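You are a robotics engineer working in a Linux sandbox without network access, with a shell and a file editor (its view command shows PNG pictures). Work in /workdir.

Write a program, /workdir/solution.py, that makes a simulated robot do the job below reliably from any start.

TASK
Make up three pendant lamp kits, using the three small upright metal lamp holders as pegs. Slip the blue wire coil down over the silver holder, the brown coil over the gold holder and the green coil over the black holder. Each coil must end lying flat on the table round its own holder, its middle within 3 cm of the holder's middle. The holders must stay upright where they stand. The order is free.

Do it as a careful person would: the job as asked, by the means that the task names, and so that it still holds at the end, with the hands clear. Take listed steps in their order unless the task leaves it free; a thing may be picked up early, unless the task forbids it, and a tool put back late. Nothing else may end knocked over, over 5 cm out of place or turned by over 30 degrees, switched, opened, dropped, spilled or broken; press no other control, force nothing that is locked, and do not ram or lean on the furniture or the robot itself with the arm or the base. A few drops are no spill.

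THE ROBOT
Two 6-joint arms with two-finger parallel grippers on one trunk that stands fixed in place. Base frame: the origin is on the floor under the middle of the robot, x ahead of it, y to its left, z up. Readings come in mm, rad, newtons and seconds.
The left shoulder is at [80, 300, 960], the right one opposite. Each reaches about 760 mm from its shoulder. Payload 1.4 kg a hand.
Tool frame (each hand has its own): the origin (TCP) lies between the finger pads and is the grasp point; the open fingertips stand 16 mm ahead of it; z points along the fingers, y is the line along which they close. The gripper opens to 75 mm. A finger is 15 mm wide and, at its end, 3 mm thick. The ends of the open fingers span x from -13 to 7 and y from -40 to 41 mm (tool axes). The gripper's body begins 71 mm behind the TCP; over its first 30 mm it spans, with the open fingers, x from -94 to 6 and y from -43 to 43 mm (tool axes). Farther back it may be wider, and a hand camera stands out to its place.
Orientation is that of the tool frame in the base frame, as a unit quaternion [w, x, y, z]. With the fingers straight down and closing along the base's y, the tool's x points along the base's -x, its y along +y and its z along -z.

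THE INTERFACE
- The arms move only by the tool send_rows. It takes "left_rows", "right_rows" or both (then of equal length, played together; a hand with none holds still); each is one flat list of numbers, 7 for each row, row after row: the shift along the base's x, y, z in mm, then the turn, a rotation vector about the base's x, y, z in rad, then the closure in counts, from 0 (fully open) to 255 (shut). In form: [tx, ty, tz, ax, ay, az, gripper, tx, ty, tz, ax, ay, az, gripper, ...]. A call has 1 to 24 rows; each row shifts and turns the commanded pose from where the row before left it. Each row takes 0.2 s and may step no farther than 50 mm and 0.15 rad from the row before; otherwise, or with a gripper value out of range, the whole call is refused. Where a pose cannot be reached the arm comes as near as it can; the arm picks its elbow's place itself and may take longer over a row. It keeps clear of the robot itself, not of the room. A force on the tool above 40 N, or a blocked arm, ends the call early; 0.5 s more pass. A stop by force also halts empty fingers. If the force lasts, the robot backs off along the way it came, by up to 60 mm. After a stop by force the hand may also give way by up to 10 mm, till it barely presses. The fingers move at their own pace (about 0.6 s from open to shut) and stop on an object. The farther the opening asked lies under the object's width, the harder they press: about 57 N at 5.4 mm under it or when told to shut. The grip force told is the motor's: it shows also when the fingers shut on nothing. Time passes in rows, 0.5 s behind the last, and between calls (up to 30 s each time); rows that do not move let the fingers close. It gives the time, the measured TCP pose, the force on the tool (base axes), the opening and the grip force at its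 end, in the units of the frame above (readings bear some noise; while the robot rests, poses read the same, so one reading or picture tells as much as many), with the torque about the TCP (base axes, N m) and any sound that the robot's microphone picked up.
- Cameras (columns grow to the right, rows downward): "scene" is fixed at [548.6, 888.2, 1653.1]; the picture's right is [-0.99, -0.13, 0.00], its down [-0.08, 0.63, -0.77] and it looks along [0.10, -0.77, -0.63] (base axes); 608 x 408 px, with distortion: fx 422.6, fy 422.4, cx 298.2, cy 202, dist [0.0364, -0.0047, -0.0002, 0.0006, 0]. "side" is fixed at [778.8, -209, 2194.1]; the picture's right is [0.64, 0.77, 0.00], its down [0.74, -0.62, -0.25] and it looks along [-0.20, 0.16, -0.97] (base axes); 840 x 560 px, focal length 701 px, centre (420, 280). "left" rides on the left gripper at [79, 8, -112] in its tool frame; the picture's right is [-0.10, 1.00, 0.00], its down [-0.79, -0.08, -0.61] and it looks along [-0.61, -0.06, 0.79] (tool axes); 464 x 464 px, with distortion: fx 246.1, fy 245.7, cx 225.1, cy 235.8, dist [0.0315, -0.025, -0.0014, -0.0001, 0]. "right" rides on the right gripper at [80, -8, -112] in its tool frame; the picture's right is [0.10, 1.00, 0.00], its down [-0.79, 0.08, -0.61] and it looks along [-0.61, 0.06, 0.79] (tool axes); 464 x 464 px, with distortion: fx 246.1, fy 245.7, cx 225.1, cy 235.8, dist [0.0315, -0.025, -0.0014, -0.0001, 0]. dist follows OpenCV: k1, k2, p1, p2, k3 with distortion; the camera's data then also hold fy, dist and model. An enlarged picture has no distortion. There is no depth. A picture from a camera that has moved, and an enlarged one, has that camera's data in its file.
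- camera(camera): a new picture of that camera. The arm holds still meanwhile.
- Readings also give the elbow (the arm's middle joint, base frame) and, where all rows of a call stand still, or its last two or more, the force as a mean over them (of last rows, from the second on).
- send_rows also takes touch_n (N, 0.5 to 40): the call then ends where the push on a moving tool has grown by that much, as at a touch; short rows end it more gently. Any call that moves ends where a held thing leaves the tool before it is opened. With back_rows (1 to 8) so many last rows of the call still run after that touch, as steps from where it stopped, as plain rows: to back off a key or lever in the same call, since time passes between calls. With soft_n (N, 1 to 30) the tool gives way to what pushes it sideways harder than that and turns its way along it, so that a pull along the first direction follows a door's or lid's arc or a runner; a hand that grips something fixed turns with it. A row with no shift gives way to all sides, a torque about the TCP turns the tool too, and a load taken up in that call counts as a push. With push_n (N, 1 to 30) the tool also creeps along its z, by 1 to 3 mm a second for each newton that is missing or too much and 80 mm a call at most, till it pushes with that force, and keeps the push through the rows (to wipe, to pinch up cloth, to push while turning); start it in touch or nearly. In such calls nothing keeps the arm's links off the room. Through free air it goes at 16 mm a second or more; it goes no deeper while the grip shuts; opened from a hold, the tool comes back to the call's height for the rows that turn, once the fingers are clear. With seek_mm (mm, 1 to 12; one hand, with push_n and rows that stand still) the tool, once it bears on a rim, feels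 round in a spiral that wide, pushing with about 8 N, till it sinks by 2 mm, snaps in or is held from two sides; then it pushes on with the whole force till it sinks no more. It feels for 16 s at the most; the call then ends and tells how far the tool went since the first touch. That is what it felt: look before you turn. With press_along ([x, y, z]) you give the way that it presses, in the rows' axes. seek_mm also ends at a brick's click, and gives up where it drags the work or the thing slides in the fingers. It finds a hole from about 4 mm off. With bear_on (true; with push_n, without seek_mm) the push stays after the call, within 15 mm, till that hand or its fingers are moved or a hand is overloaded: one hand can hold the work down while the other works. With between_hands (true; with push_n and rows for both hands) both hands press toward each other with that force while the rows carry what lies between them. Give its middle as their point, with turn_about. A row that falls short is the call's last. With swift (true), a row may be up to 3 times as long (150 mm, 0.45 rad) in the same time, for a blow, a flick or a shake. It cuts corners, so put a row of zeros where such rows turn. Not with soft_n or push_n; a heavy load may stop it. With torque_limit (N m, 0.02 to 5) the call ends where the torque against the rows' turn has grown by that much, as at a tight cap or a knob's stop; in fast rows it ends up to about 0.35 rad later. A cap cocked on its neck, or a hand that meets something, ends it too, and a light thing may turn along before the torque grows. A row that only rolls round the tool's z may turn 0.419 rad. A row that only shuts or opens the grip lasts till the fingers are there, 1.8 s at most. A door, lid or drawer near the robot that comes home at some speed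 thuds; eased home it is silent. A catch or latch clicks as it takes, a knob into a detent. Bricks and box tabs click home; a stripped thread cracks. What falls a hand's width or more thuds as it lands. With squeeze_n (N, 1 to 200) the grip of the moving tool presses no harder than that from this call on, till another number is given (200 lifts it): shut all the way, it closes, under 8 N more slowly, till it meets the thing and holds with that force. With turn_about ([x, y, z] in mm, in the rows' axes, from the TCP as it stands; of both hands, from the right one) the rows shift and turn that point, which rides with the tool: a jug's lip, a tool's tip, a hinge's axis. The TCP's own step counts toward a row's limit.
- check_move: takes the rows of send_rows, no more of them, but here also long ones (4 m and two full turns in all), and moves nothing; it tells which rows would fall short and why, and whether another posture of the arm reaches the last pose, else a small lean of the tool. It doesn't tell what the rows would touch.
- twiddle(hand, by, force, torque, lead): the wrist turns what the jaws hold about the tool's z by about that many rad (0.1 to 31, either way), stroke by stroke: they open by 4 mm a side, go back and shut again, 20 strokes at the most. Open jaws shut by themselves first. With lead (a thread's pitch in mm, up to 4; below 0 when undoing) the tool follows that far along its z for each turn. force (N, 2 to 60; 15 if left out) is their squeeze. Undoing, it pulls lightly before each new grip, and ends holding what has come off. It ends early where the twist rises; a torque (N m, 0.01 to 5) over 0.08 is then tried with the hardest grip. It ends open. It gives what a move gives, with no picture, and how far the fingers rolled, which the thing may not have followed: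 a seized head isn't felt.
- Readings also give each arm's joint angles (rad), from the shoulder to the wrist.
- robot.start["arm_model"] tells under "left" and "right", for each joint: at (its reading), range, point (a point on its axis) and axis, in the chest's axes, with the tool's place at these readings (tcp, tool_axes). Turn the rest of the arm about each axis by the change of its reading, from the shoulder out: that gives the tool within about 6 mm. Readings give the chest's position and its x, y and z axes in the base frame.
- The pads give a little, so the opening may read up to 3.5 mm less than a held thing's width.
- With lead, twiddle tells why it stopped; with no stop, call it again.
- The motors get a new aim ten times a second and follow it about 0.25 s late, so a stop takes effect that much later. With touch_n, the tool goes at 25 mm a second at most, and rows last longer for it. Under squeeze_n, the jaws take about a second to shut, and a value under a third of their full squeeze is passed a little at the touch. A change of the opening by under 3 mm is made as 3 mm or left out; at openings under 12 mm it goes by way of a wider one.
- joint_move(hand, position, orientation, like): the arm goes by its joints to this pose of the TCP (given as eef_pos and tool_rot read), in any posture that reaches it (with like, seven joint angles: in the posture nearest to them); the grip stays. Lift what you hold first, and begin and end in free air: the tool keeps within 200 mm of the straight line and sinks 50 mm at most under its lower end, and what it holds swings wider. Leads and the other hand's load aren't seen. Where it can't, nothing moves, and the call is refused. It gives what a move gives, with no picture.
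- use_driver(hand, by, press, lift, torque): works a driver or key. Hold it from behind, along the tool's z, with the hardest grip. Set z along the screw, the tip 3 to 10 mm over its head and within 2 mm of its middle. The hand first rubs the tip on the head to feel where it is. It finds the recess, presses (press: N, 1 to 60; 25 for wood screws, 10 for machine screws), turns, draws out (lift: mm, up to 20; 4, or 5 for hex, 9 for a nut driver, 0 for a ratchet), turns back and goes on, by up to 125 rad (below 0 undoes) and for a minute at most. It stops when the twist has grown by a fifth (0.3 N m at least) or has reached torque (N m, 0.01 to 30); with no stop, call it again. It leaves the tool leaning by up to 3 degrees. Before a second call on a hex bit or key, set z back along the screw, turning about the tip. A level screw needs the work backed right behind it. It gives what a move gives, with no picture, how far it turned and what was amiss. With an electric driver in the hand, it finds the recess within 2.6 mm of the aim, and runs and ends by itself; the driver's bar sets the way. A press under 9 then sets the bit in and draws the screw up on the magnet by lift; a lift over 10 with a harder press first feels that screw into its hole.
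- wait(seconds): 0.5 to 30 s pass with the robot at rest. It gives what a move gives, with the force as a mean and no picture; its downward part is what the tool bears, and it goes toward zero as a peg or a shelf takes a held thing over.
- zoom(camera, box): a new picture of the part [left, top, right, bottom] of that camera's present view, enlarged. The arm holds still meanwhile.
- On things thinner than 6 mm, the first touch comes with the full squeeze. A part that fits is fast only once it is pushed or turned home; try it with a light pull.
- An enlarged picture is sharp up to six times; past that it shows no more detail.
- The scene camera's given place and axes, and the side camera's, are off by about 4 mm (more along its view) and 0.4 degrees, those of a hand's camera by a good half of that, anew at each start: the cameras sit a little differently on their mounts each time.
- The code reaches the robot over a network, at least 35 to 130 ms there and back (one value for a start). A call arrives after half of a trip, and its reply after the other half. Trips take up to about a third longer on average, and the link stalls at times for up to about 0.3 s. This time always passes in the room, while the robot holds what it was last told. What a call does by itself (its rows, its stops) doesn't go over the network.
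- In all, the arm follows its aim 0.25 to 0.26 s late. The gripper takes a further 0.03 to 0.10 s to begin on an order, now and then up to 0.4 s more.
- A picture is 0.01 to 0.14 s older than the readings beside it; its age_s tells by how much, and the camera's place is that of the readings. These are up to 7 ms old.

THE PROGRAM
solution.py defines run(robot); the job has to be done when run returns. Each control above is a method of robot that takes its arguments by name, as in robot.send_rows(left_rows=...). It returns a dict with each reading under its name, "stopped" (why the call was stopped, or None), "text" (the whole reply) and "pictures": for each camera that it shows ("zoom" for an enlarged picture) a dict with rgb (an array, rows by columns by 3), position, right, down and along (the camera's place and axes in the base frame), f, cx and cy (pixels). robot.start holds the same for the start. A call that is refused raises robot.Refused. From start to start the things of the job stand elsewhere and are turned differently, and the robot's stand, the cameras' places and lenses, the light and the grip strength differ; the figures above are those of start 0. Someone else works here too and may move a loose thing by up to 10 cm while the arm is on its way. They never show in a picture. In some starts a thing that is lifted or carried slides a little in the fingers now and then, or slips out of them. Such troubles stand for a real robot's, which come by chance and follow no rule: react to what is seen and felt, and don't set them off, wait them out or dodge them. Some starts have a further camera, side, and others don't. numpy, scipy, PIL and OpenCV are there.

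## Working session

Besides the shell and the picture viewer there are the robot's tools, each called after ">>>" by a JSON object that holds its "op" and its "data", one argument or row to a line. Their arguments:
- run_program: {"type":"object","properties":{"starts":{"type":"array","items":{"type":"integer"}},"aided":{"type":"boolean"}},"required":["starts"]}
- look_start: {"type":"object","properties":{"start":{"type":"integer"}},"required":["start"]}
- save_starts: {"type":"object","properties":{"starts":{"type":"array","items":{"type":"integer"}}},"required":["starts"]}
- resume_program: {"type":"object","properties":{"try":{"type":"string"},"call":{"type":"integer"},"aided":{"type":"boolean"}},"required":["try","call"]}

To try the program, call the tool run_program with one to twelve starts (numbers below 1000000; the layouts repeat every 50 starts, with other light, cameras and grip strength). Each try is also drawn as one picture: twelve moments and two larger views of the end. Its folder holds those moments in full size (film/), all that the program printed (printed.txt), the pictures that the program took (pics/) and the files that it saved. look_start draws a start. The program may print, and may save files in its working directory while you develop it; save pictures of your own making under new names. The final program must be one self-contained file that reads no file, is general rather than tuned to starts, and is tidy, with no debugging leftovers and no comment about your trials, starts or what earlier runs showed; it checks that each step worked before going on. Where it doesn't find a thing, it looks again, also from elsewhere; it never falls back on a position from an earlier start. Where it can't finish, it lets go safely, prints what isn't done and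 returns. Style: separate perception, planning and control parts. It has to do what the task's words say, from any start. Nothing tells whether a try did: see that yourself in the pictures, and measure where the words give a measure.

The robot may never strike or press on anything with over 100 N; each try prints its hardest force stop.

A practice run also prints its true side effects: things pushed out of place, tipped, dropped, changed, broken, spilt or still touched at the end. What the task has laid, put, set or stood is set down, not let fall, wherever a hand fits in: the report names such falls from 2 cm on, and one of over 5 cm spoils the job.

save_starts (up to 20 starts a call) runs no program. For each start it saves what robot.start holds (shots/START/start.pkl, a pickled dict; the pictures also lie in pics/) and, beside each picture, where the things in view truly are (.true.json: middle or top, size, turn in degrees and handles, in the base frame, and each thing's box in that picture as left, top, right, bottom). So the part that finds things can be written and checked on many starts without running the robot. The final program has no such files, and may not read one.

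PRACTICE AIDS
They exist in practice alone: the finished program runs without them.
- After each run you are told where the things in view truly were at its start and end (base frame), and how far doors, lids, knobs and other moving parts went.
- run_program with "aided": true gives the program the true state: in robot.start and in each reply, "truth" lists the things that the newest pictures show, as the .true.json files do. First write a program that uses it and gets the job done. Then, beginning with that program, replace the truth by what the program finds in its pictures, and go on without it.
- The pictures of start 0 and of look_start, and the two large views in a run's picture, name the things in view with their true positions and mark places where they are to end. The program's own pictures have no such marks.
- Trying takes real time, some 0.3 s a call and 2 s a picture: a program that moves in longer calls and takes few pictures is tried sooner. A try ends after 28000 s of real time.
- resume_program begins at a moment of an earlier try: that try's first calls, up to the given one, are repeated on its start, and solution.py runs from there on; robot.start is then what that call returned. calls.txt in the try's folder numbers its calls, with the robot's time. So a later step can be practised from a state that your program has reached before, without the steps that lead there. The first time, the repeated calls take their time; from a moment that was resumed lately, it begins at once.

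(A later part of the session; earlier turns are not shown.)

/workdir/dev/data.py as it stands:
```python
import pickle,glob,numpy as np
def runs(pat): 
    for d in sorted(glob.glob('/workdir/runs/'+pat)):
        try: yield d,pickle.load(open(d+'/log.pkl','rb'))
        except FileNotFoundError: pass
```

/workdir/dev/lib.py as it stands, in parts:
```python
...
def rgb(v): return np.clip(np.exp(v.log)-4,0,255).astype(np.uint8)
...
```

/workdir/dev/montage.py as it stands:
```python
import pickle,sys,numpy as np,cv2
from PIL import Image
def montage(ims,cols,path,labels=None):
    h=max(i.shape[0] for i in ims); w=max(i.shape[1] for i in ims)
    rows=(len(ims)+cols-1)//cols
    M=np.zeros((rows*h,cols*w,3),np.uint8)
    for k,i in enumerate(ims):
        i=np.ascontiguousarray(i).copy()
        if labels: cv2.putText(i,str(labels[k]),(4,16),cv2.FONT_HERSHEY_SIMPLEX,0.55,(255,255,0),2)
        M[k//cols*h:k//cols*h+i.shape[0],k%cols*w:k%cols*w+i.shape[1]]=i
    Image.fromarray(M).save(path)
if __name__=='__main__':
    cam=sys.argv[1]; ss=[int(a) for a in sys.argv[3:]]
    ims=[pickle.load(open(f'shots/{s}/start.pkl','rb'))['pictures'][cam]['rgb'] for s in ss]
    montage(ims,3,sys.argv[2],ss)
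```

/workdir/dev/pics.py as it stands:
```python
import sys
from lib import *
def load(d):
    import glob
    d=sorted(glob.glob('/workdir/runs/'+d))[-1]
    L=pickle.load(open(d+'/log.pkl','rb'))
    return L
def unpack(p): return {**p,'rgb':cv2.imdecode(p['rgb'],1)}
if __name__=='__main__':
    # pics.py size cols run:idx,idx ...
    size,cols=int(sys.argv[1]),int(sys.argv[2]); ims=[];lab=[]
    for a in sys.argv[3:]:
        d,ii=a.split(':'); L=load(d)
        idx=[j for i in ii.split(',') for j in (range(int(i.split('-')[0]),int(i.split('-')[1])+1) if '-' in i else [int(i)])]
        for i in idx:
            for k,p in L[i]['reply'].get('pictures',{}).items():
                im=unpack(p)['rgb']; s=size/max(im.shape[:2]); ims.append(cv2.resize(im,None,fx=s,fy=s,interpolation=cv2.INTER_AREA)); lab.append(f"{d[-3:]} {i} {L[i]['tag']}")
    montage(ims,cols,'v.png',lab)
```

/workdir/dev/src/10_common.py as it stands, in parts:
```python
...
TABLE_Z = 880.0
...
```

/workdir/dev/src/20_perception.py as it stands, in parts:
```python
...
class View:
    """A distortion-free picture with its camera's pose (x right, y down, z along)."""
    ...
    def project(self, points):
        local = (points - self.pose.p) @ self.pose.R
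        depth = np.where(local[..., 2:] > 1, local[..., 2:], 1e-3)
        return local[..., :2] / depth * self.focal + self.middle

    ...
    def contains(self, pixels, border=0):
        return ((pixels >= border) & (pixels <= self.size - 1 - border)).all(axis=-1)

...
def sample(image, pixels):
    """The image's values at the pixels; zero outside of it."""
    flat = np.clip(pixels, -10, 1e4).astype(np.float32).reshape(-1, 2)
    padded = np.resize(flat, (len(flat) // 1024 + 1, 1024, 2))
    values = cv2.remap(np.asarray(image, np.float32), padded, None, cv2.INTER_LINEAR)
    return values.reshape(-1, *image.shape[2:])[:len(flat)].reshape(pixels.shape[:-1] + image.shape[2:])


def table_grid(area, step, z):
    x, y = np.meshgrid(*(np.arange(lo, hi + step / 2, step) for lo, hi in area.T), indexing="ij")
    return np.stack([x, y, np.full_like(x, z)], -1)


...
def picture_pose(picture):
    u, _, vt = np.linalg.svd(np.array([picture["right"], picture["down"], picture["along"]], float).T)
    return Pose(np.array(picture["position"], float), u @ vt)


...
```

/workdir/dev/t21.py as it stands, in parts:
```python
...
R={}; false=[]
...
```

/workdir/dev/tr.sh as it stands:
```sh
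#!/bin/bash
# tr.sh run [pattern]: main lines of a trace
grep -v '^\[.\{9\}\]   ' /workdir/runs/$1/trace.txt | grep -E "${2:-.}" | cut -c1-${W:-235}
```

```bash
cd /workdir/dev; W=200 ./tr.sh 013_start105 | head -90; cat tracing.py lib.py
```

```text
[ 10   7.8] survey scene 6 {'green': array([ 473.5, -281. ]), 'blue': array([470. , 213.3]), 'brown': array([449.6,   4.6])} {'green': array([ 627.9, -364. ]), 'brown': array([587.1,  34.3]), 'blue': 
[ 16   7.8] measure scene blue ['coil', 'holder'] ring [470.4 214.1 894.5] tilt 0 h 0 err [ 7.4  0.1 -0.5] dt 0 holder [679.  212.8] tie 104 hat 466 off 209 
[ 16   7.8] measure scene brown ['coil', 'holder'] ring [449.5   4.4 894.5] tilt 0 h 0 err [ 7.5  1.4 -0.5] dt 0 holder [586.6  34.3] tie 92 hat 481 off 140 
[ 16   7.8] measure scene green ['coil', 'holder'] ring [ 473.2 -280.5  894.5] tilt 0 h 0 err [ 8.2  1.5 -0.5] dt 0 holder [ 627.4 -363.5] RELERR [ 0.8 -1. ] tie 90 hat 259 off 175 
[ 16   7.8] PICK blue left cost 0.5 heading -8 side -1 lean 0 cant 0 goal None
[ 21  32.2] sight ring [470.  214.  894.5] tilt 0 h 0 err [ 7.   0.  -0.5] dt 0 holder [679.  212.8] RELERR [ 1.  -0.7] tie 98 shift [ 1.3 -4.2  3.4] skew [ 2.6 -4.3  0. ]
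[ 28  47.8] TOOK blue left cost 0.5 heading -8 side -1 lean 0 cant 0 goal None gap 21.8
[ 32  49.6] track ring [460.2 220.  917.4] tilt 2 h 21 err [7.2 1.  0.4] dt 1 holder [679.  212.8] RELERR [1.2 0.2] shift [-3.9  3.5  2.6] skew [ 1.4 -4.7  0.1] grip [ 20.2 -12.6  14.7] 0.01 gap 21.8 
[ 37  56.6] track ring [613.9 220.2 972.5] tilt 37 h 36 err [ 5.9  0.2 -0.5] dt 1 holder [679.  213.1] RELERR [-0.1 -0.9] shift [-7.2  0.   5.1] skew [ 1.8 -4.6  0.4] grip [ 19.9 -12.6  15. ] -0.0 gap
[ 37  56.6] hook heading -8 tilt 36 depth 72 aside 0
[ 41  60.6] track ring [660.3 215.5 962.2] tilt 36 h 26 err [6.3 0.5 0.2] dt 0 holder [679.  213.1] RELERR [ 0.4 -0.6] shift [-6.9  0.7  5.7] skew [ 1.8 -4.3  0.3] grip [ 19.8 -12.5  14.9] -0.0 gap 21
[ 46  66.2] track* ring [662.1 215.3 936.7] tilt 36 h 1 err [ 6.1  0.3 -0.3] dt 0 holder [679.  212.6] RELERR [ 0.2 -0.3] shift [-6.8 -0.9  6.1] skew [ 1.9 -4.5  0.4] grip [ 19.8 -12.3  14.4] 0.0 gap 
[ 46  66.2] HOOKED True room 18
[ 57  84.7] measure scene blue ['coil', 'holder'] ring [688.2 209.7 894.5] tilt 0 h 0 err [ 6.2 -0.3 -0.5] dt 0 holder [679.3 212.6] RELERR [-0.  -0.9] tie 108 hat 248 off 9 SEATED
[ 57  84.7] measure scene brown ['coil', 'holder'] ring [449.6   4.5 894.5] tilt 0 h 0 err [ 7.6  1.5 -0.5] dt 0 holder [586.6  34.3] RELERR [1.  0.2] tie 92 hat 481 off 140 
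[ 57  84.7] measure scene green ['coil', 'holder'] ring [ 473.5 -280.6  894.5] tilt 0 h 0 err [ 8.5  1.4 -0.5] dt 0 holder [ 627.7 -363.5] RELERR [ 0.8 -1.1] tie 90 hat 259 off 175 
[ 57  84.7] PICK green right cost 1.0 heading 23 side 1 lean 8 cant 0 goal None
[ 62 104.8] sight ring [ 473.3 -281.3  894.5] tilt 0 h 0 err [ 8.3  0.7 -0.5] dt 0 holder [ 627.7 -363.5] RELERR [ 0.6 -1.8] tie 90 shift [15.9 -1.3  0.1] skew [0.5 1.4 0. ]
[ 69 118.3] TOOK green right cost 1.0 heading 23 side 1 lean 8 cant 0 goal None gap 21.8
[ 73 120.1] track ring [ 469.9 -282.3  915.5] tilt 0 h 21 err [ 7.9  1.7 -0.5] dt 0 holder [ 627.4 -363.4] RELERR [ 0.5 -0.9] shift [13.7  0.2  1.7] skew [0.9 1.7 0. ] grip [16.4  6.5 19.7] -0.01 gap 
[ 78 128.3] track ring [ 564.  -375.9  965.7] tilt 32 h 34 err [ 8.   2.1 -1.3] dt 0 holder [ 627.4 -362.9] RELERR [ 0.6 -1. ] shift [12.   5.3  0.6] skew [ 0.2  1.6 -0.5] grip [17.2  5.2 17.6] -0.01 
[ 78 128.3] hook heading 18 tilt 32 depth 76 aside -6
[ 82 132.2] track ring [ 608.3 -365.4  962.1] tilt 33 h 30 err [ 8.3  1.6 -0.9] dt 1 holder [ 627.6 -363.1] RELERR [ 0.7 -1.3] shift [10.5  3.3 -0.3] skew [ 0.   1.3 -0.6] grip [17.2  4.8 17.1] -0.01 
[ 87 138.1] track* ring [ 609.2 -364.4  932.6] tilt 32 h 1 err [ 8.2  1.6 -0.4] dt 0 holder [ 628.1 -364.1] RELERR [ 0.1 -0.2] shift [10.   1.1  0.4] skew [ 0.5  1.2 -0.4] grip [16.4  4.6 17.4] -0.01 
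[ 87 138.1] HOOKED True room 13
[ 97 155.4] measure scene blue ['coil', 'holder'] ring [688.3 209.6 894.5] tilt 0 h 0 err [ 6.3 -0.4 -0.5] dt 0 holder [679.3 212.6] RELERR [ 0. -1.] tie 108 hat 248 off 10 SEATED
[ 97 155.4] measure scene brown ['coil', 'holder'] ring [449.4   4.7 894.5] tilt 0 h 0 err [ 7.4  1.7 -0.5] dt 0 holder [586.8  34.1] RELERR [0.5 0.6] tie 92 hat 482 off 141 
[ 97 155.4] measure scene green ['coil', 'holder'] ring [ 629.7 -360.4  894.5] tilt 0 h 0 err [ 7.7  1.6 -0.5] dt 0 holder [ 627.1 -363.9] RELERR [ 0.6 -0.5] tie 84 hat 79 off 4 SEATED
[ 97 155.4] PICK brown left cost 1.0 heading -66 side -1 lean 16 cant 0 goal None
[100 176.0] sight_coil SETBACK it isn't where it was
[100 176.0] take SETBACK it isn't where it was
[109 183.2] measure scene blue ['coil', 'holder'] ring [688.3 209.6 894.5] tilt 0 h 0 err [ 6.3 -0.4 -0.5] dt 0 holder [679.3 212.6] RELERR [ 0.1 -1. ] tie 108 hat 248 off 10 SEATED
[109 183.2] measure scene brown ['coil', 'holder'] ring [449.5   4.5 894.5] tilt 0 h 0 err [ 7.5  1.5 -0.5] dt 0 holder [586.8  34.3] RELERR [0.7 0.1] tie 92 hat 481 off 141 
[109 183.2] measure scene green ['coil', 'holder'] ring [ 629.2 -360.2  894.5] tilt 0 h 0 err [ 7.2  1.8 -0.5] dt 0 holder [ 627.1 -363.1] RELERR [ 0.2 -1.1] tie 84 hat 79 off 4 SEATED
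[109 183.2] PICK brown left cost 1.0 heading -66 side -1 lean 16 cant 0 goal None
[112 202.1] sight_coil SETBACK it isn't where it was
[112 202.1] take SETBACK it isn't where it was
[121 209.9] measure scene blue ['coil', 'holder'] ring [688.4 209.6 894.5] tilt 0 h 0 err [ 6.4 -0.4 -0.5] dt 0 holder [679.  212.3] RELERR [ 0.3 -0.7] tie 108 hat 248 off 10 SEATED
[121 209.9] measure scene brown ['coil', 'holder'] ring [449.5   4.5 894.5] tilt 0 h 0 err [ 7.5  1.5 -0.5] dt 0 holder [586.5  34.4] RELERR [0.9 0.2] tie 92 hat 481 off 140 
[121 209.9] measure scene green ['coil', 'holder'] ring [ 629.6 -360.4  894.5] tilt 0 h 0 err [ 7.6  1.6 -0.5] dt 0 holder [ 627.1 -363.3] RELERR [ 0.5 -1.2] tie 84 hat 79 off 4 SEATED
[121 209.9] PICK brown left cost 1.0 heading -66 side -1 lean 16 cant 0 goal None
[124 228.2] sight_coil SETBACK it isn't where it was
[124 228.2] take SETBACK it isn't where it was
[133 235.7] measure scene blue ['coil', 'holder'] ring [688.4 209.5 894.5] tilt 0 h 0 err [ 6.4 -0.5 -0.5] dt 0 holder [679.3 212.5] RELERR [ 0.1 -1. ] tie 108 hat 248 off 10 SEATED
[133 235.7] measure scene brown ['coil', 'holder'] ring [449.6   4.2 894.5] tilt 0 h 0 err [ 7.6  1.2 -0.5] dt 0 holder [586.5  34.4] RELERR [ 1.1 -0.2] tie 92 hat 481 off 140 
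[133 235.7] measure scene green ['coil', 'holder'] ring [ 629.5 -360.3  894.5] tilt 0 h 0 err [ 7.5  1.7 -0.5] dt 0 holder [ 627.5 -363.2] RELERR [ 0.  -1.1] tie 84 hat 79 off 4 SEATED
[133 235.7] PICK brown left cost 1.1 heading -66 side -1 lean 16 cant 0 goal None
[136 254.7] sight_coil SETBACK it isn't where it was
[136 254.7] take SETBACK it isn't where it was
[145 261.9] measure scene blue ['coil', 'holder'] ring [688.3 209.6 894.5] tilt 0 h 0 err [ 6.3 -0.4 -0.5] dt 0 holder [679.3 212.5] RELERR [-0.  -0.9] tie 108 hat 248 off 9 SEATED
[145 261.9] measure scene brown ['coil', 'holder'] ring [449.6   4.3 894.5] tilt 0 h 0 err [ 7.6  1.3 -0.5] dt 0 holder [586.8  34.4] RELERR [ 0.8 -0.1] tie 92 hat 481 off 140 
[145 261.9] measure scene green ['coil', 'holder'] ring [ 629.5 -360.4  894.5] tilt 0 h 0 err [ 7.5  1.6 -0.5] dt 0 holder [ 627.2 -363.6] RELERR [ 0.2 -0.8] tie 84 hat 79 off 4 SEATED
[145 261.9] PICK brown left cost 1.1 heading -66 side -1 lean 16 cant 0 goal None
[148 281.5] sight_coil SETBACK it isn't where it was
[148 281.5] take SETBACK it isn't where it was
[157 289.1] measure scene blue ['coil', 'holder'] ring [688.3 209.6 894.5] tilt 0 h 0 err [ 6.3 -0.4 -0.5] dt 0 holder [679.1 212.7] RELERR [ 0.2 -1.2] tie 108 hat 248 off 10 SEATED
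[157 289.1] measure scene brown ['coil', 'holder'] ring [449.5   4.6 894.5] tilt 0 h 0 err [ 7.5  1.6 -0.5] dt 0 holder [587.   34.1] RELERR [0.5 0.4] tie 92 hat 481 off 141 
[157 289.1] measure scene green ['coil', 'holder'] ring [ 629.5 -360.3  894.5] tilt 0 h 0 err [ 7.5  1.7 -0.5] dt 0 holder [ 627.2 -363.6] RELERR [ 0.3 -0.7] tie 84 hat 79 off 4 SEATED
[157 289.1] PICK brown left cost 1.0 heading -66 side -1 lean 16 cant 0 goal None
[160 307.3] sight_coil SETBACK it isn't where it was
[160 307.3] take SETBACK it isn't where it was
[169 314.5] measure scene blue ['coil', 'holder'] ring [688.3 209.6 894.5] tilt 0 h 0 err [ 6.3 -0.4 -0.5] dt 0 holder [679.1 212.5] RELERR [ 0.2 -0.9] tie 108 hat 248 off 10 SEATED
[169 314.5] measure scene brown ['coil', 'holder'] ring [449.4   4.6 894.5] tilt 0 h 0 err [ 7.4  1.6 -0.5] dt 0 holder [586.7  34.4] RELERR [0.7 0.2] tie 92 hat 482 off 141 
[169 314.5] measure scene green ['coil', 'holder'] ring [ 629.4 -360.2  894.5] tilt 0 h 0 err [ 7.4  1.8 -0.5] dt 0 holder [ 627.2 -363.3] RELERR [ 0.2 -1. ] tie 84 hat 79 off 4 SEATED
[169 314.5] PICK brown left cost 1.0 heading -66 side -1 lean 16 cant 0 goal None
[172 333.8] sight_coil SETBACK it isn't where it was
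[172 333.8] take SETBACK it isn't where it was
[181 341.4] measure scene blue ['coil', 'holder'] ring [688.3 209.6 894.5] tilt 0 h 0 err [ 6.3 -0.4 -0.5] dt 0 holder [679.1 212.5] RELERR [ 0.2 -0.8] tie 108 hat 248 off 10 SEATED
[181 341.4] measure scene brown ['coil', 'holder'] ring [449.5   4.4 894.5] tilt 0 h 0 err [ 7.5  1.4 -0.5] dt 0 holder [586.9  34.2] RELERR [0.6 0.2] tie 92 hat 481 off 141 
[181 341.4] measure scene green ['coil', 'holder'] ring [ 629.4 -360.3  894.5] tilt 0 h 0 err [ 7.4  1.7 -0.5] dt 0 holder [ 627.2 -363.4] RELERR [ 0.2 -0.9] tie 84 hat 79 off 4 SEATED
[181 341.4] cpu 177


# ======================= development tracing (not part of the final program) =======================
import pickle as _pk, time as _time, traceback as _tb
np.set_printoptions(precision=1,suppress=True,linewidth=220)
_LOG=[]; _TXT=[]; _S={'job':None,'truth':[],'t':0,'n':0,'tag':''}
def _say(*a): _TXT.append(f"[{_S['n']:3d} {_S['t']:5.1f}] "+' '.join(str(x) for x in a))
def _pack(r):
    r=dict(r); r['pictures']={k:{**p,'rgb':cv2.imencode('.png',np.ascontiguousarray(p['rgb']),[cv2.IMWRITE_PNG_COMPRESSION,1])[1]} for k,p in r.get('pictures',{}).items()}
    return r
def _state():
    j=_S['job']
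    if j is None: return None
    ring=lambda r:None if r is None else (r.centre,r.normal)
    return dict(hands={n:dict(read=(h.read.p,h.read.R),pose=(h.pose.p,h.pose.R),hold=ring(h.hold),cmd=(h.command.p,h.command.R),trim=h.trim.copy(),gap=h.gap) for n,h in j.hands.items()},
        coils={c:ring(r) for c,r in j.world.coils.items()},holders=dict(j.world.holders),cams={c.name:(c.pose.p,c.pose.R) for c in j.tracker.cameras},ties=dict(j.world.ties))
class _Robot:
    def __init__(s,r):
        s._r=r; s.start=dict(r.start); s.Refused=r.Refused
        if HIDE: s.start['pictures']={k:v for k,v in r.start['pictures'].items() if k not in HIDE}
        _LOG.append(dict(call='start',kw={},reply=_pack(r.start),state=None,tag=''))
    def __getattr__(s,name):
        def f(**kw):
            st=_state(); r=getattr(s._r,name)(**kw); _S['n']+=1; _S['t']=r.get('time',_S['t'])
            if r.get('pictures') and 'truth' in r: _S['truth']=r['truth']+_S['truth']
            _LOG.append(dict(call=name,kw=kw,reply=_pack(r),state=st,tag=_S['tag']))
            if r.get('stopped') or 'sound' in r.get('text','').lower() or 'heard' in r.get('text','').lower(): _say('STOP/SOUND',r.get('stopped'),[l for l in r['text'].split('\n') if 'sound' in l.lower() or 'heard' in l.lower()])
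            return r
        return f
def _true(name,p):
    c=[o for o in _S['truth'] if o['name']==name and np.linalg.norm(np.array(o['centre'])[:2]-p[:2])<70]
    return c[0] if c else None
def _wrap(cls,name,after=None):
    f=getattr(cls,name)
    def g(self,*a,**k):
        old=_S['tag']
        if cls is Job: _S['job']=self
        if name!='follow': _S['tag']=name
        try: r=f(self,*a,**k)
        except Setback as e:
            if name!='follow': _say(name,'SETBACK',str(e)[:70])
            raise
        finally: _S['tag']=old
        if after: after(self,r,*a,**k)
        return r
    setattr(cls,name,g)
def _rel(self,colour,ring):
    h=self.world.holders.get(colour); tc=_true('wire coil',ring.centre); th=None if h is None else _true('lamp holder',h)
    s=f'ring {ring.centre} tilt {ring.tilt/DEG:.0f} h {ring.height:.0f}'
    if tc: s+=f" err {ring.centre-tc['centre']} dt {ring.tilt/DEG-tc['tilt']:.0f}"
    if h is not None: s+=f' holder {h[:2]}'
    if tc and th: s+=f" RELERR {(ring.centre-tc['centre']-h+th['centre'])[:2]}"
    return s
def _skew(h): return f'shift {h.arm.shift} skew {rotvec(h.arm.skew)/DEG}'
def _pick(r):
    z=r.grip.R[:,2]; return f'{r.colour} {r.arm.name} cost {r.cost:.1f} heading {r.heading/DEG:.0f} side {np.sign(r.grip.R[0,1]):.0f} lean {abs(np.arcsin(z[1]))/DEG:.0f} cant {np.arctan2(z[0],-z[2])/DEG:.0f} goal {r.goal}'
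def _meas(s,r,cams,cols):
    for c in sorted(cols):
        w=s.world
        _say('measure',cams[0].name,c,[k for k,cc in sorted(r) if cc==c],c in w.coils and _rel(s,c,w.coils[c])+f' tie {w.ties[c]/DEG:.0f} hat {w.clutter.distance(w.coils[c].centre):.0f}',w.knows(c) and f'off {w.offset(c):.0f}','SEATED'*bool(w.is_seated(c)))
_wrap(Tracker,'survey',lambda s,r,cams,wanted:_say('survey',cams[0].name,len(wanted),{c:v.centre[:2] for c,v in s.world.coils.items()},{c:v[:2] for c,v in s.world.holders.items()}))
_wrap(Tracker,'measure',_meas)
_wrap(Job,'next_pick',lambda s,r:r and _say('PICK',_pick(r)))
_wrap(Job,'take',lambda s,r,h,p:_say('TOOK',_pick(r),'gap',h.gap))
_wrap(Tracker,'sight_coil',lambda s,r,h,c:_say('sight',_rel(s,c,s.world.coils[c]),f'tie {s.world.ties[c]/DEG:.0f}',_skew(h)))
_wrap(Tracker,'track',lambda s,r,h,c,standing=False:_say('track'+'*'*standing,_rel(s,c,h.coil),_skew(h),'grip',h.grip.p,h.grip.R[0,2].round(2),'gap',h.gap,f'sl {h.arm.chain.solve(h.command)[1]:.0f}'))
_wrap(Job,'approach',lambda s,r,h,c:_say(f'hook heading {r.heading/DEG:.0f} tilt {r.tilt/DEG:.0f} depth {r.depth:.0f} aside {r.aside:.0f}'))
_wrap(Job,'hook_on',lambda s,r,h,c,k:_say('HOOKED',r,f'room {swing_room(h.frame,s.world.holders[c]):.0f}'))
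for _n in('straddle','park','transit','run','slide','put_down','deliver','find'): _wrap(Job,_n)
for _n in('lift','lower','release','close'): _wrap(Hand,_n)
_wrap(Tracker,'confirm_coil')
def _fol(s,r,tools,*a,**k):
    g=tools[-1]; _say('   ',_S['tag'],len(tools),'off',s.pose.p-g.p,'lag',(s.arm.angles(s.pose)-s.arm.angles(g))/DEG,'trim',s.trim/DEG)
_wrap(Hand,'follow',_fol)
_wrap(Hand,'nudge',lambda s,r,w:_say('nudge',w,'lead',s.lead))
_fc=fit_coil
def fit_coil(o,g,hs,ts):
    r=_fc(o,g,hs,ts)
    if ts<15*DEG and _S['tag']!='survey': _say('      fit',[len(x.rays) for x in o],f'sup {r.support:.2f} mis {r.misfit:.0f}',r.ring.centre-g.centre,f'{angle_between(r.ring.normal,g.normal)/DEG:.1f}')
    return r
_rh=refind_holder
def refind_holder(v,w,c):
    r=_rh(v,w,c); _say('      holder',v.size[0],r and f'{r.finish} {r.score:.2f} {(r.foot-w.holders[c])[:2]}'); return r
_run=run
def run(robot):
    t=_time.process_time()
    try: _run(_Robot(robot))
    except Exception: _say(_tb.format_exc()); print('CRASH',_tb.format_exc()[-300:])
    finally:
        _say(f'cpu {_time.process_time()-t:.0f}')
        _pk.dump(_LOG,open('log.pkl','wb')); open('trace.txt','w').write('\n'.join(_TXT)+'\n')
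import glob as _g
for _f in sorted(_g.glob('/workdir/dev/src/*.py')): exec(compile(open(_f).read(),_f,'exec'))
import pickle,time
from data import runs
from montage import montage
np.set_printoptions(precision=2,suppress=True,linewidth=200)
campose=picture_pose
def quat(q): return Rotation.from_quat([q[1],q[2],q[3],q[0]]).as_matrix()
def mkview(st,p):
    for n in('scene','side'):
        if n in st['pictures'] and np.allclose(st['pictures'][n]['position'],p['position'],atol=.2): return View(p,campose(st['pictures'][n]))
    return View(p,campose(p))
def rgb(v): return np.clip(np.exp(v.log)-4,0,255).astype(np.uint8)
def draw_ring(im,v,r,col=(255,0,0)):
    w=r.wall_points(48)-r.centre
    for rad in(COIL_MID-COIL_WALL+1.5,COIL_OUTER-1.5):
        for h in(-COIL_HALF+1.5,COIL_HALF-1.5):
            uv=v.project(r.centre+w*rad/COIL_MID+h*r.normal)
            for q in uv[v.contains(uv)]: cv2.circle(im,(int(round(q[0])),int(round(q[1]))),1,col,-1)
def draw_holder(im,v,foot,col=(255,0,0)):
    t=v.pose.p-foot; uv=v.project(foot+holder_edges(np.arctan2(t[1],t[0]))[0])
    for q in uv[v.contains(uv)]: cv2.circle(im,(int(round(q[0])),int(round(q[1]))),1,col,-1)
def true_coils(r): return dict(zip(KITS,sorted([np.array(o['centre']) for o in r['truth'] if o['name']=='wire coil'],key=lambda c:-c[1])))
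```

```bash
cd /workdir/dev; grep -n -B6 "sight_coil SETBACK" ../runs/013_start105/trace.txt | head -20 | cut -c1-200; cat > t34.py <<'E'
from pics import *
L=load('013_start105')
e=L[100]; p=unpack(e['reply']['pictures']['left'])
print(e['call'],e['kw'])
st=e['state']; h=st['hands']['left']
v=View(p,picture_pose(p))
im=rgb(v).copy()
m=np.zeros_like(im)
for c,col in (('blue',(0,0,255)),('brown',(255,0,0)),('green',(0,255,0))): m[v.paint[c]]=col
t=np.clip(128+v.tint[...,0]*400,0,255).astype(np.uint8); t2=np.clip(128+v.tint[...,1]*400,0,255).astype(np.uint8)
montage([im,m,np.dstack([t]*3),np.dstack([t2]*3)],2,'v.png',['rgb','mask','red','yellow'])
hue=v.log[...,:2]-v.log[...,1:]
print(np.median((hue-v.tint).reshape(-1,2),axis=0), v.wood_light)
E
python3 t34.py
```

```text
138-[ 97 155.4]       fit [234, 226] sup 1.00 mis 18 [-0.4  0.1  0.4] 0.0
139-[ 97 155.4] measure scene blue ['coil', 'holder'] ring [688.3 209.6 894.5] tilt 0 h 0 err [ 6.3 -0.4 -0.5] dt 0 holder [679.3 212.6] RELERR [ 0. -1.] tie 108 hat 248 off 10 SEATED
140-[ 97 155.4] measure scene brown ['coil', 'holder'] ring [449.4   4.7 894.5] tilt 0 h 0 err [ 7.4  1.7 -0.5] dt 0 holder [586.8  34.1] RELERR [0.5 0.6] tie 92 hat 482 off 141 
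141-[ 97 155.4] measure scene green ['coil', 'holder'] ring [ 629.7 -360.4  894.5] tilt 0 h 0 err [ 7.7  1.6 -0.5] dt 0 holder [ 627.1 -363.9] RELERR [ 0.6 -0.5] tie 84 hat 79 off 4 SEATED
142-[ 97 155.4] PICK brown left cost 1.0 heading -66 side -1 lean 16 cant 0 goal None
143-[ 99 176.0]     transit 14 off [-7.   0.4  1.9] lag [-0.3 -1.3  1.6 -0.1 -0.6 -0.1] trim [0. 0. 0. 0. 0. 0.]
144:[100 176.0] sight_coil SETBACK it isn't where it was
--
156-[109 183.2]       fit [235, 225] sup 1.00 mis 18 [-2.4  2.2  0.5] 0.1
157-[109 183.2] measure scene blue ['coil', 'holder'] ring [688.3 209.6 894.5] tilt 0 h 0 err [ 6.3 -0.4 -0.5] dt 0 holder [679.3 212.6] RELERR [ 0.1 -1. ] tie 108 hat 248 off 10 SEATED
158-[109 183.2] measure scene brown ['coil', 'holder'] ring [449.5   4.5 894.5] tilt 0 h 0 err [ 7.5  1.5 -0.5] dt 0 holder [586.8  34.3] RELERR [0.7 0.1] tie 92 hat 481 off 141 
159-[109 183.2] measure scene green ['coil', 'holder'] ring [ 629.2 -360.2  894.5] tilt 0 h 0 err [ 7.2  1.8 -0.5] dt 0 holder [ 627.1 -363.1] RELERR [ 0.2 -1.1] tie 84 hat 79 off 4 SEATED
160-[109 183.2] PICK brown left cost 1.0 heading -66 side -1 lean 16 cant 0 goal None
161-[111 202.1]     transit 14 off [-3.7 -1.6  2.1] lag [-0.4 -0.5  0.3  0.2 -0.2 -0.2] trim [0. 0. 0. 0. 0. 0.]
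162:[112 202.1] sight_coil SETBACK it isn't where it was
--
174-[121 209.9]       fit [235, 226] sup 1.00 mis 18 [-1.6  1.8  0.3] 0.0
175-[121 209.9] measure scene blue ['coil', 'holder'] ring [688.4 209.6 894.5] tilt 0 h 0 err [ 6.4 -0.4 -0.5] dt 0 holder [679.  212.3] RELERR [ 0.3 -0.7] tie 108 hat 248 off 10 SEATED
176-[121 209.9] measure scene brown ['coil', 'holder'] ring [449.5   4.5 894.5] tilt 0 h 0 err [ 7.5  1.5 -0.5] dt 0 holder [586.5  34.4] RELERR [0.9 0.2] tie 92 hat 481 off 140 
177-[121 209.9] measure scene green ['coil', 'holder'] ring [ 629.6 -360.4  894.5] tilt 0 h 0 err [ 7.6  1.6 -0.5] dt 0 holder [ 627.1 -363.3] RELERR [ 0.5 -1.2] tie 84 hat 79 off 4 SEATED
camera {'camera': 'left'}
[0.11 0.12] 4.12716007232666
```

View /workdir/dev/v.png

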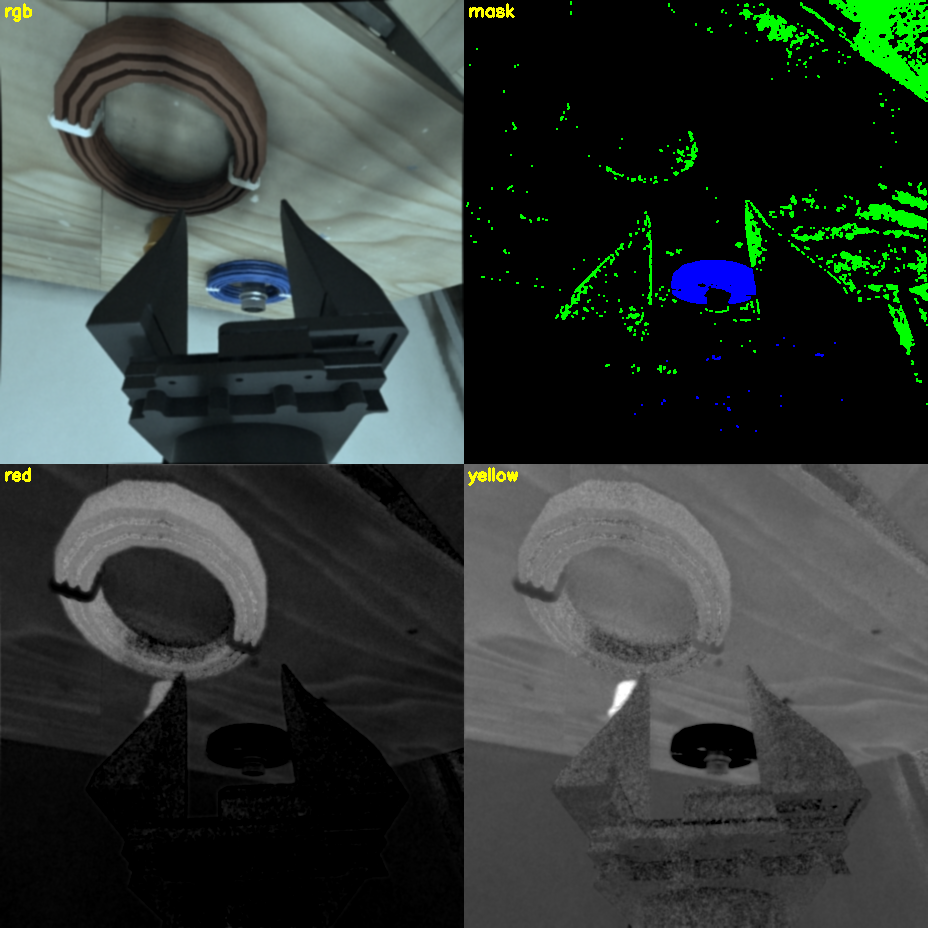

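```bash
cd /workdir/dev; cat data.py; ls ../shots | wc -l; ls ../shots | head -100 | tr '\n' ' '; ls ../runs/*/log.pkl | wc -l; du -sh ../runs; nproc; cat > t35.py <<'E'
from pics import *
import glob
from multiprocessing import Pool
def one(d):
    L=pickle.load(open(d,'rb')); out=[]
    for i,e in enumerate(L):
        for k,p in e['reply'].get('pictures',{}).items():
            cam=e['kw'].get('camera',k)
            if k=='zoom' and i%5: continue
            p=unpack(p); v=View(p,picture_pose(p))
            g=table_grid(np.array([[390,-450],[800,450.]]),6.,TABLE_Z).reshape(-1,3)
            px=v.project(g); px=px[v.contains(px,10)]
            if len(px)<50: continue
            hue=v.log[...,:2]-v.log[...,1:]
            H=sample(hue,px); l=sample(v.light,px)
            k2=(l>np.percentile(l,50))&(l<np.percentile(l,80))
            out.append((i,cam,k,*np.median(H[k2],axis=0),np.median(l[k2]),*np.median((hue-v.tint).reshape(-1,2),axis=0),v.wood_light))
    return d.split('/')[-2],out
if __name__=='__main__':
    with Pool(8) as P: R=dict(P.map(one,sorted(glob.glob('/workdir/runs/01[0-3]*/log.pkl'))))
    pickle.dump(R,open('wood.pkl','wb'))
    for d,o in R.items():
        s=d
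        for cam in('scene','side','left','right'):
            a=np.array([x[3:] for x in o if x[1]==cam])
            if len(a): s+=f" | {cam[:2]} {a[0,:2].round(2)} r {np.percentile(a[:,0],5):.2f}..{np.percentile(a[:,0],95):.2f} y {np.percentile(a[:,1],5):.2f}..{np.percentile(a[:,1],95):.2f}" if cam in('left','right') else f" | {cam[:2]} {np.median(a[:,:2],axis=0).round(2)}"
        print(s)
E
python3 t35.py
```

```text
import pickle,glob,numpy as np
def runs(pat): 
    for d in sorted(glob.glob('/workdir/runs/'+pat)):
        try: yield d,pickle.load(open(d+'/log.pkl','rb'))
        except FileNotFoundError: pass
20
0 1 10 11 12 13 14 15 16 17 18 19 2 3 4 5 6 7 8 9 63
3.8G	../runs
2
010_start55 | sc [0.13 0.18] | si [0.14 0.19] | le [0.08 0.08] r 0.08..0.13 y 0.08..0.16 | ri [0.05 0.03] r -0.05..0.19 y 0.12..0.23
010_start56 | sc [0.11 0.17] | si [0.09 0.16] | le [0.09 0.14] r -0.06..0.12 y -0.11..0.18 | ri [0.05 0.07] r 0.05..0.14 y 0.08..0.19
010_start57 | sc [0.14 0.23] | si [0.1  0.17] | le [0.05 0.07] r 0.07..0.15 y 0.08..0.20 | ri [0.07 0.1 ] r 0.13..0.16 y 0.19..0.24
010_start59 | sc [0.13 0.21] | si [0.16 0.21] | le [0.12 0.17] r 0.04..0.12 y 0.05..0.19 | ri [0.07 0.17] r 0.01..0.12 y 0.15..0.21
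010_start60 | sc [0.13 0.19] | si [0.15 0.18] | le [0.08 0.08] r 0.05..0.12 y 0.05..0.16 | ri [0.09 0.13] r 0.06..0.12 y 0.12..0.19
010_start63 | sc [0.13 0.2 ] | si [0.15 0.21] | le [0.11 0.13] r 0.13..0.17 y 0.15..0.22 | ri [0.2  0.15] r -0.04..0.26 y 0.08..0.36
011_start51 | sc [0.09 0.14] | si [0.11 0.16] | le [0.04 0.06] r 0.04..0.09 y 0.04..0.13 | ri [0.03 0.04] r 0.02..0.12 y 0.03..0.18
011_start54 | sc [0.12 0.19] | si [0.12 0.18] | le [0.14 0.13] r 0.11..0.16 y 0.09..0.22 | ri [0.04 0.03] r 0.05..0.26 y 0.12..0.17
011_start57 | sc [0.14 0.23] | si [0.1  0.17] | le [0.05 0.07] r 0.07..0.15 y 0.08..0.20 | ri [0.07 0.1 ] r 0.13..0.16 y 0.19..0.25
011_start58 | sc [0.17 0.22] | si [0.11 0.21] | le [0.07 0.09] r 0.07..0.12 y 0.09..0.16 | ri [0.08 0.07] r 0.11..0.17 y 0.14..0.23
011_start61 | sc [0.14 0.2 ] | si [0.1  0.19] | le [0.09 0.11] r 0.07..0.14 y 0.08..0.19 | ri [0.08 0.07] r 0.12..0.21 y 0.15..0.23
011_start62 | sc [0.14 0.2 ] | si [0.12 0.2 ] | le [0.09 0.11] r 0.07..0.13 y 0.08..0.22 | ri [0.09 0.1 ] r 0.09..0.16 y 0.10..0.21
011_start63 | sc [0.13 0.2 ] | si [0.15 0.21] | le [0.11 0.13] r 0.10..0.17 y 0.10..0.22 | ri [0.2  0.15] r -0.10..0.27 y 0.17..0.40
011_start64 | sc [0.12 0.21] | si [0.14 0.23] | le [0.06 0.09] r 0.06..0.17 y 0.08..0.20 | ri [0.09 0.1 ] r 0.11..0.17 y 0.15..0.23
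012_start51 | sc [0.09 0.14] | si [0.11 0.16] | le [0.04 0.06] r 0.04..0.09 y 0.04..0.13 | ri [0.03 0.04] r 0.02..0.09 y 0.02..0.14
012_start57 | sc [0.14 0.24] | si [0.1  0.17] | le [0.05 0.07] r 0.04..0.15 y -0.00..0.20 | ri [0.07 0.1 ] r 0.00..0.16 y 0.15..0.28
012_start58 | sc [0.17 0.22] | si [0.11 0.21] | le [0.07 0.09] r 0.09..0.15 y 0.15..0.19 | ri [0.08 0.07] r 0.08..0.16 y 0.07..0.19
012_start63 | sc [0.13 0.2 ] | si [0.15 0.21] | le [0.11 0.13] r 0.10..0.17 y 0.10..0.22 | ri [0.2  0.15] r -0.09..0.26 y 0.18..0.42
013_start100 | sc [0.14 0.2 ] | si [0.19 0.23] | le [0.09 0.11] r -0.00..0.16 y 0.13..0.23 | ri [0.04 0.07] r -0.22..0.14 y 0.15..0.34
013_start101 | sc [0.13 0.19] | si [0.12 0.19] | le [0.1  0.13] r 0.09..0.14 y 0.12..0.18 | ri [0.09 0.11] r 0.03..0.16 y 0.02..0.23
013_start104 | sc [0.13 0.2 ] | si [0.11 0.18] | le [0.1  0.12] r 0.08..0.13 y 0.08..0.20 | ri [0.08 0.09] r -0.05..0.28 y 0.16..0.29
013_start105 | sc [0.13 0.17] | si [0.16 0.22] | le [-0.2  -0.05] r -0.21..-0.13 y -0.05..0.06 | ri [0.1  0.11] r -0.18..0.16 y 0.15..0.35
013_start107 | sc [0.11 0.19] | si [0.14 0.19] | le [0.14 0.13] r 0.12..0.19 y 0.08..0.21 | ri [0.07 0.1 ] r 0.09..0.12 y 0.13..0.18
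013_start109 | sc [0.16 0.21] | si [0.16 0.23] | le [0.12 0.17] r 0.06..0.13 y 0.07..0.18 | ri [0.12 0.19] r 0.04..0.18 y 0.18..0.26
013_start110 | sc [0.17 0.22] | si [0.17 0.24] | le [0.1 0.1] r 0.09..0.11 y 0.08..0.12 | ri [0.09 0.1 ] r 0.10..0.18 y 0.13..0.22
013_start111 | sc [0.14 0.18] | si [0.12 0.17] | le [0.06 0.09] r 0.04..0.15 y 0.06..0.21 | ri [0.07 0.08] r -0.10..0.15 y 0.12..0.32
013_start112 | sc [0.12 0.18] | si [0.11 0.19] | le [0.12 0.18] r 0.07..0.15 y 0.10..0.24 | ri [0.17 0.14] r 0.16..0.24 y 0.14..0.26
013_start114 | sc [0.11 0.16] | si [0.09 0.17] | le [0.04 0.06] r 0.05..0.11 y 0.06..0.16 | ri [0.03 0.07] r -0.04..0.12 y 0.17..0.25
013_start115 | sc [0.1  0.21] | si [0.09 0.18] | le [0.04 0.06] r 0.04..0.10 y 0.08..0.17 | ri [0.05 0.08] r 0.09..0.16 y 0.15..0.22
013_start116 | sc [0.18 0.21] | si [0.17 0.22] | le [0.09 0.11] r 0.10..0.16 y 0.13..0.22 | ri [0.11 0.13] r 0.13..0.21 y 0.17..0.26
```

>>> {"op": "save_starts", "data": {
  "starts": [200,201,202,203,204,205,206,207,208,209,210,211,212,213,214,215,216,217,218,219]
}}

```text
shots/200: start.pkl, pics/000_scene.true.json, pics/000_right.true.json, pics/000_left.true.json, pics/000_side.true.json
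shots/201: start.pkl, pics/000_scene.true.json, pics/000_right.true.json, pics/000_left.true.json, pics/000_side.true.json
shots/202: start.pkl, pics/000_scene.true.json, pics/000_right.true.json, pics/000_left.true.json, pics/000_side.true.json
shots/203: start.pkl, pics/000_scene.true.json, pics/000_right.true.json, pics/000_left.true.json, pics/000_side.true.json
shots/204: start.pkl, pics/000_scene.true.json, pics/000_right.true.json, pics/000_left.true.json, pics/000_side.true.json
shots/205: start.pkl, pics/000_scene.true.json, pics/000_right.true.json, pics/000_left.true.json, pics/000_side.true.json
shots/206: start.pkl, pics/000_scene.true.json, pics/000_right.true.json, pics/000_left.true.json, pics/000_side.true.json
shots/207: start.pkl, pics/000_scene.true.json, pics/000_right.true.json, pics/000_left.true.json, pics/000_side.true.json
shots/208: start.pkl, pics/000_scene.true.json, pics/000_right.true.json, pics/000_left.true.json, pics/000_side.true.json
shots/209: start.pkl, pics/000_scene.true.json, pics/000_right.true.json, pics/000_left.true.json, pics/000_side.true.json
shots/210: start.pkl, pics/000_scene.true.json, pics/000_right.true.json, pics/000_left.true.json, pics/000_side.true.json
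shots/211: start.pkl, pics/000_scene.true.json, pics/000_right.true.json, pics/000_left.true.json, pics/000_side.true.json
shots/212: start.pkl, pics/000_scene.true.json, pics/000_right.true.json, pics/000_left.true.json, pics/000_side.true.json
shots/213: start.pkl, pics/000_scene.true.json, pics/000_right.true.json, pics/000_left.true.json, pics/000_side.true.json
shots/214: start.pkl, pics/000_scene.true.json, pics/000_right.true.json, pics/000_left.true.json, pics/000_side.true.json
shots/215: start.pkl, pics/000_scene.true.json, pics/000_right.true.json, pics/000_left.true.json, pics/000_side.true.json
shots/216: start.pkl, pics/000_scene.true.json, pics/000_right.true.json, pics/000_left.true.json, pics/000_side.true.json
shots/217: start.pkl, pics/000_scene.true.json, pics/000_right.true.json, pics/000_left.true.json, pics/000_side.true.json
shots/218: start.pkl, pics/000_scene.true.json, pics/000_right.true.json, pics/000_left.true.json, pics/000_side.true.json
shots/219: start.pkl, pics/000_scene.true.json, pics/000_right.true.json, pics/000_left.true.json, pics/000_side.true.json
```

>>> {"op": "save_starts", "data": {
  "starts": [250,251,252,253,254,255,256,257,258,259,260,261,262,263,264,265,266,267,268,269]
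}}

```text
shots/250: start.pkl, pics/000_scene.true.json, pics/000_right.true.json, pics/000_left.true.json, pics/000_side.true.json
shots/251: start.pkl, pics/000_scene.true.json, pics/000_right.true.json, pics/000_left.true.json, pics/000_side.true.json
shots/252: start.pkl, pics/000_scene.true.json, pics/000_right.true.json, pics/000_left.true.json, pics/000_side.true.json
shots/253: start.pkl, pics/000_scene.true.json, pics/000_right.true.json, pics/000_left.true.json, pics/000_side.true.json
shots/254: start.pkl, pics/000_scene.true.json, pics/000_right.true.json, pics/000_left.true.json, pics/000_side.true.json
shots/255: start.pkl, pics/000_scene.true.json, pics/000_right.true.json, pics/000_left.true.json, pics/000_side.true.json
shots/256: start.pkl, pics/000_scene.true.json, pics/000_right.true.json, pics/000_left.true.json, pics/000_side.true.json
shots/257: start.pkl, pics/000_scene.true.json, pics/000_right.true.json, pics/000_left.true.json, pics/000_side.true.json
shots/258: start.pkl, pics/000_scene.true.json, pics/000_right.true.json, pics/000_left.true.json, pics/000_side.true.json
shots/259: start.pkl, pics/000_scene.true.json, pics/000_right.true.json, pics/000_left.true.json, pics/000_side.true.json
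shots/260: start.pkl, pics/000_scene.true.json, pics/000_right.true.json, pics/000_left.true.json, pics/000_side.true.json
shots/261: start.pkl, pics/000_scene.true.json, pics/000_right.true.json, pics/000_left.true.json, pics/000_side.true.json
shots/262: start.pkl, pics/000_scene.true.json, pics/000_right.true.json, pics/000_left.true.json, pics/000_side.true.json
shots/263: start.pkl, pics/000_scene.true.json, pics/000_right.true.json, pics/000_left.true.json, pics/000_side.true.json
shots/264: start.pkl, pics/000_scene.true.json, pics/000_right.true.json, pics/000_left.true.json, pics/000_side.true.json
shots/265: start.pkl, pics/000_scene.true.json, pics/000_right.true.json, pics/000_left.true.json, pics/000_side.true.json
shots/266: start.pkl, pics/000_scene.true.json, pics/000_right.true.json, pics/000_left.true.json, pics/000_side.true.json
shots/267: start.pkl, pics/000_scene.true.json, pics/000_right.true.json, pics/000_left.true.json, pics/000_side.true.json
shots/268: start.pkl, pics/000_scene.true.json, pics/000_right.true.json, pics/000_left.true.json, pics/000_side.true.json
shots/269: start.pkl, pics/000_scene.true.json, pics/000_right.true.json, pics/000_left.true.json, pics/000_side.true.json
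```

>>> {"op": "save_starts", "data": {
  "starts": [300,301,302,303,304,305,306,307,308,309,310,311,312,313,314,315,316,317,318,319]
}}

```text
shots/300: start.pkl, pics/000_scene.true.json, pics/000_right.true.json, pics/000_left.true.json, pics/000_side.true.json
shots/301: start.pkl, pics/000_scene.true.json, pics/000_right.true.json, pics/000_left.true.json, pics/000_side.true.json
shots/302: start.pkl, pics/000_scene.true.json, pics/000_right.true.json, pics/000_left.true.json, pics/000_side.true.json
shots/303: start.pkl, pics/000_scene.true.json, pics/000_right.true.json, pics/000_left.true.json, pics/000_side.true.json
shots/304: start.pkl, pics/000_scene.true.json, pics/000_right.true.json, pics/000_left.true.json, pics/000_side.true.json
shots/305: start.pkl, pics/000_scene.true.json, pics/000_right.true.json, pics/000_left.true.json, pics/000_side.true.json
shots/306: start.pkl, pics/000_scene.true.json, pics/000_right.true.json, pics/000_left.true.json, pics/000_side.true.json
shots/307: start.pkl, pics/000_scene.true.json, pics/000_right.true.json, pics/000_left.true.json, pics/000_side.true.json
shots/308: start.pkl, pics/000_scene.true.json, pics/000_right.true.json, pics/000_left.true.json, pics/000_side.true.json
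shots/309: start.pkl, pics/000_scene.true.json, pics/000_right.true.json, pics/000_left.true.json, pics/000_side.true.json
shots/310: start.pkl, pics/000_scene.true.json, pics/000_right.true.json, pics/000_left.true.json, pics/000_side.true.json
shots/311: start.pkl, pics/000_scene.true.json, pics/000_right.true.json, pics/000_left.true.json, pics/000_side.true.json
shots/312: start.pkl, pics/000_scene.true.json, pics/000_right.true.json, pics/000_left.true.json, pics/000_side.true.json
shots/313: start.pkl, pics/000_scene.true.json, pics/000_right.true.json, pics/000_left.true.json, pics/000_side.true.json
shots/314: start.pkl, pics/000_scene.true.json, pics/000_right.true.json, pics/000_left.true.json, pics/000_side.true.json
shots/315: start.pkl, pics/000_scene.true.json, pics/000_right.true.json, pics/000_left.true.json, pics/000_side.true.json
shots/316: start.pkl, pics/000_scene.true.json, pics/000_right.true.json, pics/000_left.true.json, pics/000_side.true.json
shots/317: start.pkl, pics/000_scene.true.json, pics/000_right.true.json, pics/000_left.true.json, pics/000_side.true.json
shots/318: start.pkl, pics/000_scene.true.json, pics/000_right.true.json, pics/000_left.true.json, pics/000_side.true.json
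shots/319: start.pkl, pics/000_scene.true.json, pics/000_right.true.json, pics/000_left.true.json, pics/000_side.true.json
```

>>> {"op": "save_starts", "data": {
  "starts": [350,351,352,353,354,355,356,357,358,359,360,361,362,363,364,365,366,367,368,369]
}}

```text
shots/350: start.pkl, pics/000_scene.true.json, pics/000_right.true.json, pics/000_left.true.json, pics/000_side.true.json
shots/351: start.pkl, pics/000_scene.true.json, pics/000_right.true.json, pics/000_left.true.json, pics/000_side.true.json
shots/352: start.pkl, pics/000_scene.true.json, pics/000_right.true.json, pics/000_left.true.json, pics/000_side.true.json
shots/353: start.pkl, pics/000_scene.true.json, pics/000_right.true.json, pics/000_left.true.json, pics/000_side.true.json
shots/354: start.pkl, pics/000_scene.true.json, pics/000_right.true.json, pics/000_left.true.json, pics/000_side.true.json
shots/355: start.pkl, pics/000_scene.true.json, pics/000_right.true.json, pics/000_left.true.json, pics/000_side.true.json
shots/356: start.pkl, pics/000_scene.true.json, pics/000_right.true.json, pics/000_left.true.json, pics/000_side.true.json
shots/357: start.pkl, pics/000_scene.true.json, pics/000_right.true.json, pics/000_left.true.json, pics/000_side.true.json
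shots/358: start.pkl, pics/000_scene.true.json, pics/000_right.true.json, pics/000_left.true.json, pics/000_side.true.json
shots/359: start.pkl, pics/000_scene.true.json, pics/000_right.true.json, pics/000_left.true.json, pics/000_side.true.json
shots/360: start.pkl, pics/000_scene.true.json, pics/000_right.true.json, pics/000_left.true.json, pics/000_side.true.json
shots/361: start.pkl, pics/000_scene.true.json, pics/000_right.true.json, pics/000_left.true.json, pics/000_side.true.json
shots/362: start.pkl, pics/000_scene.true.json, pics/000_right.true.json, pics/000_left.true.json, pics/000_side.true.json
shots/363: start.pkl, pics/000_scene.true.json, pics/000_right.true.json, pics/000_left.true.json, pics/000_side.true.json
shots/364: start.pkl, pics/000_scene.true.json, pics/000_right.true.json, pics/000_left.true.json, pics/000_side.true.json
shots/365: start.pkl, pics/000_scene.true.json, pics/000_right.true.json, pics/000_left.true.json, pics/000_side.true.json
shots/366: start.pkl, pics/000_scene.true.json, pics/000_right.true.json, pics/000_left.true.json, pics/000_side.true.json
shots/367: start.pkl, pics/000_scene.true.json, pics/000_right.true.json, pics/000_left.true.json, pics/000_side.true.json
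shots/368: start.pkl, pics/000_scene.true.json, pics/000_right.true.json, pics/000_left.true.json, pics/000_side.true.json
shots/369: start.pkl, pics/000_scene.true.json, pics/000_right.true.json, pics/000_left.true.json, pics/000_side.true.json
```

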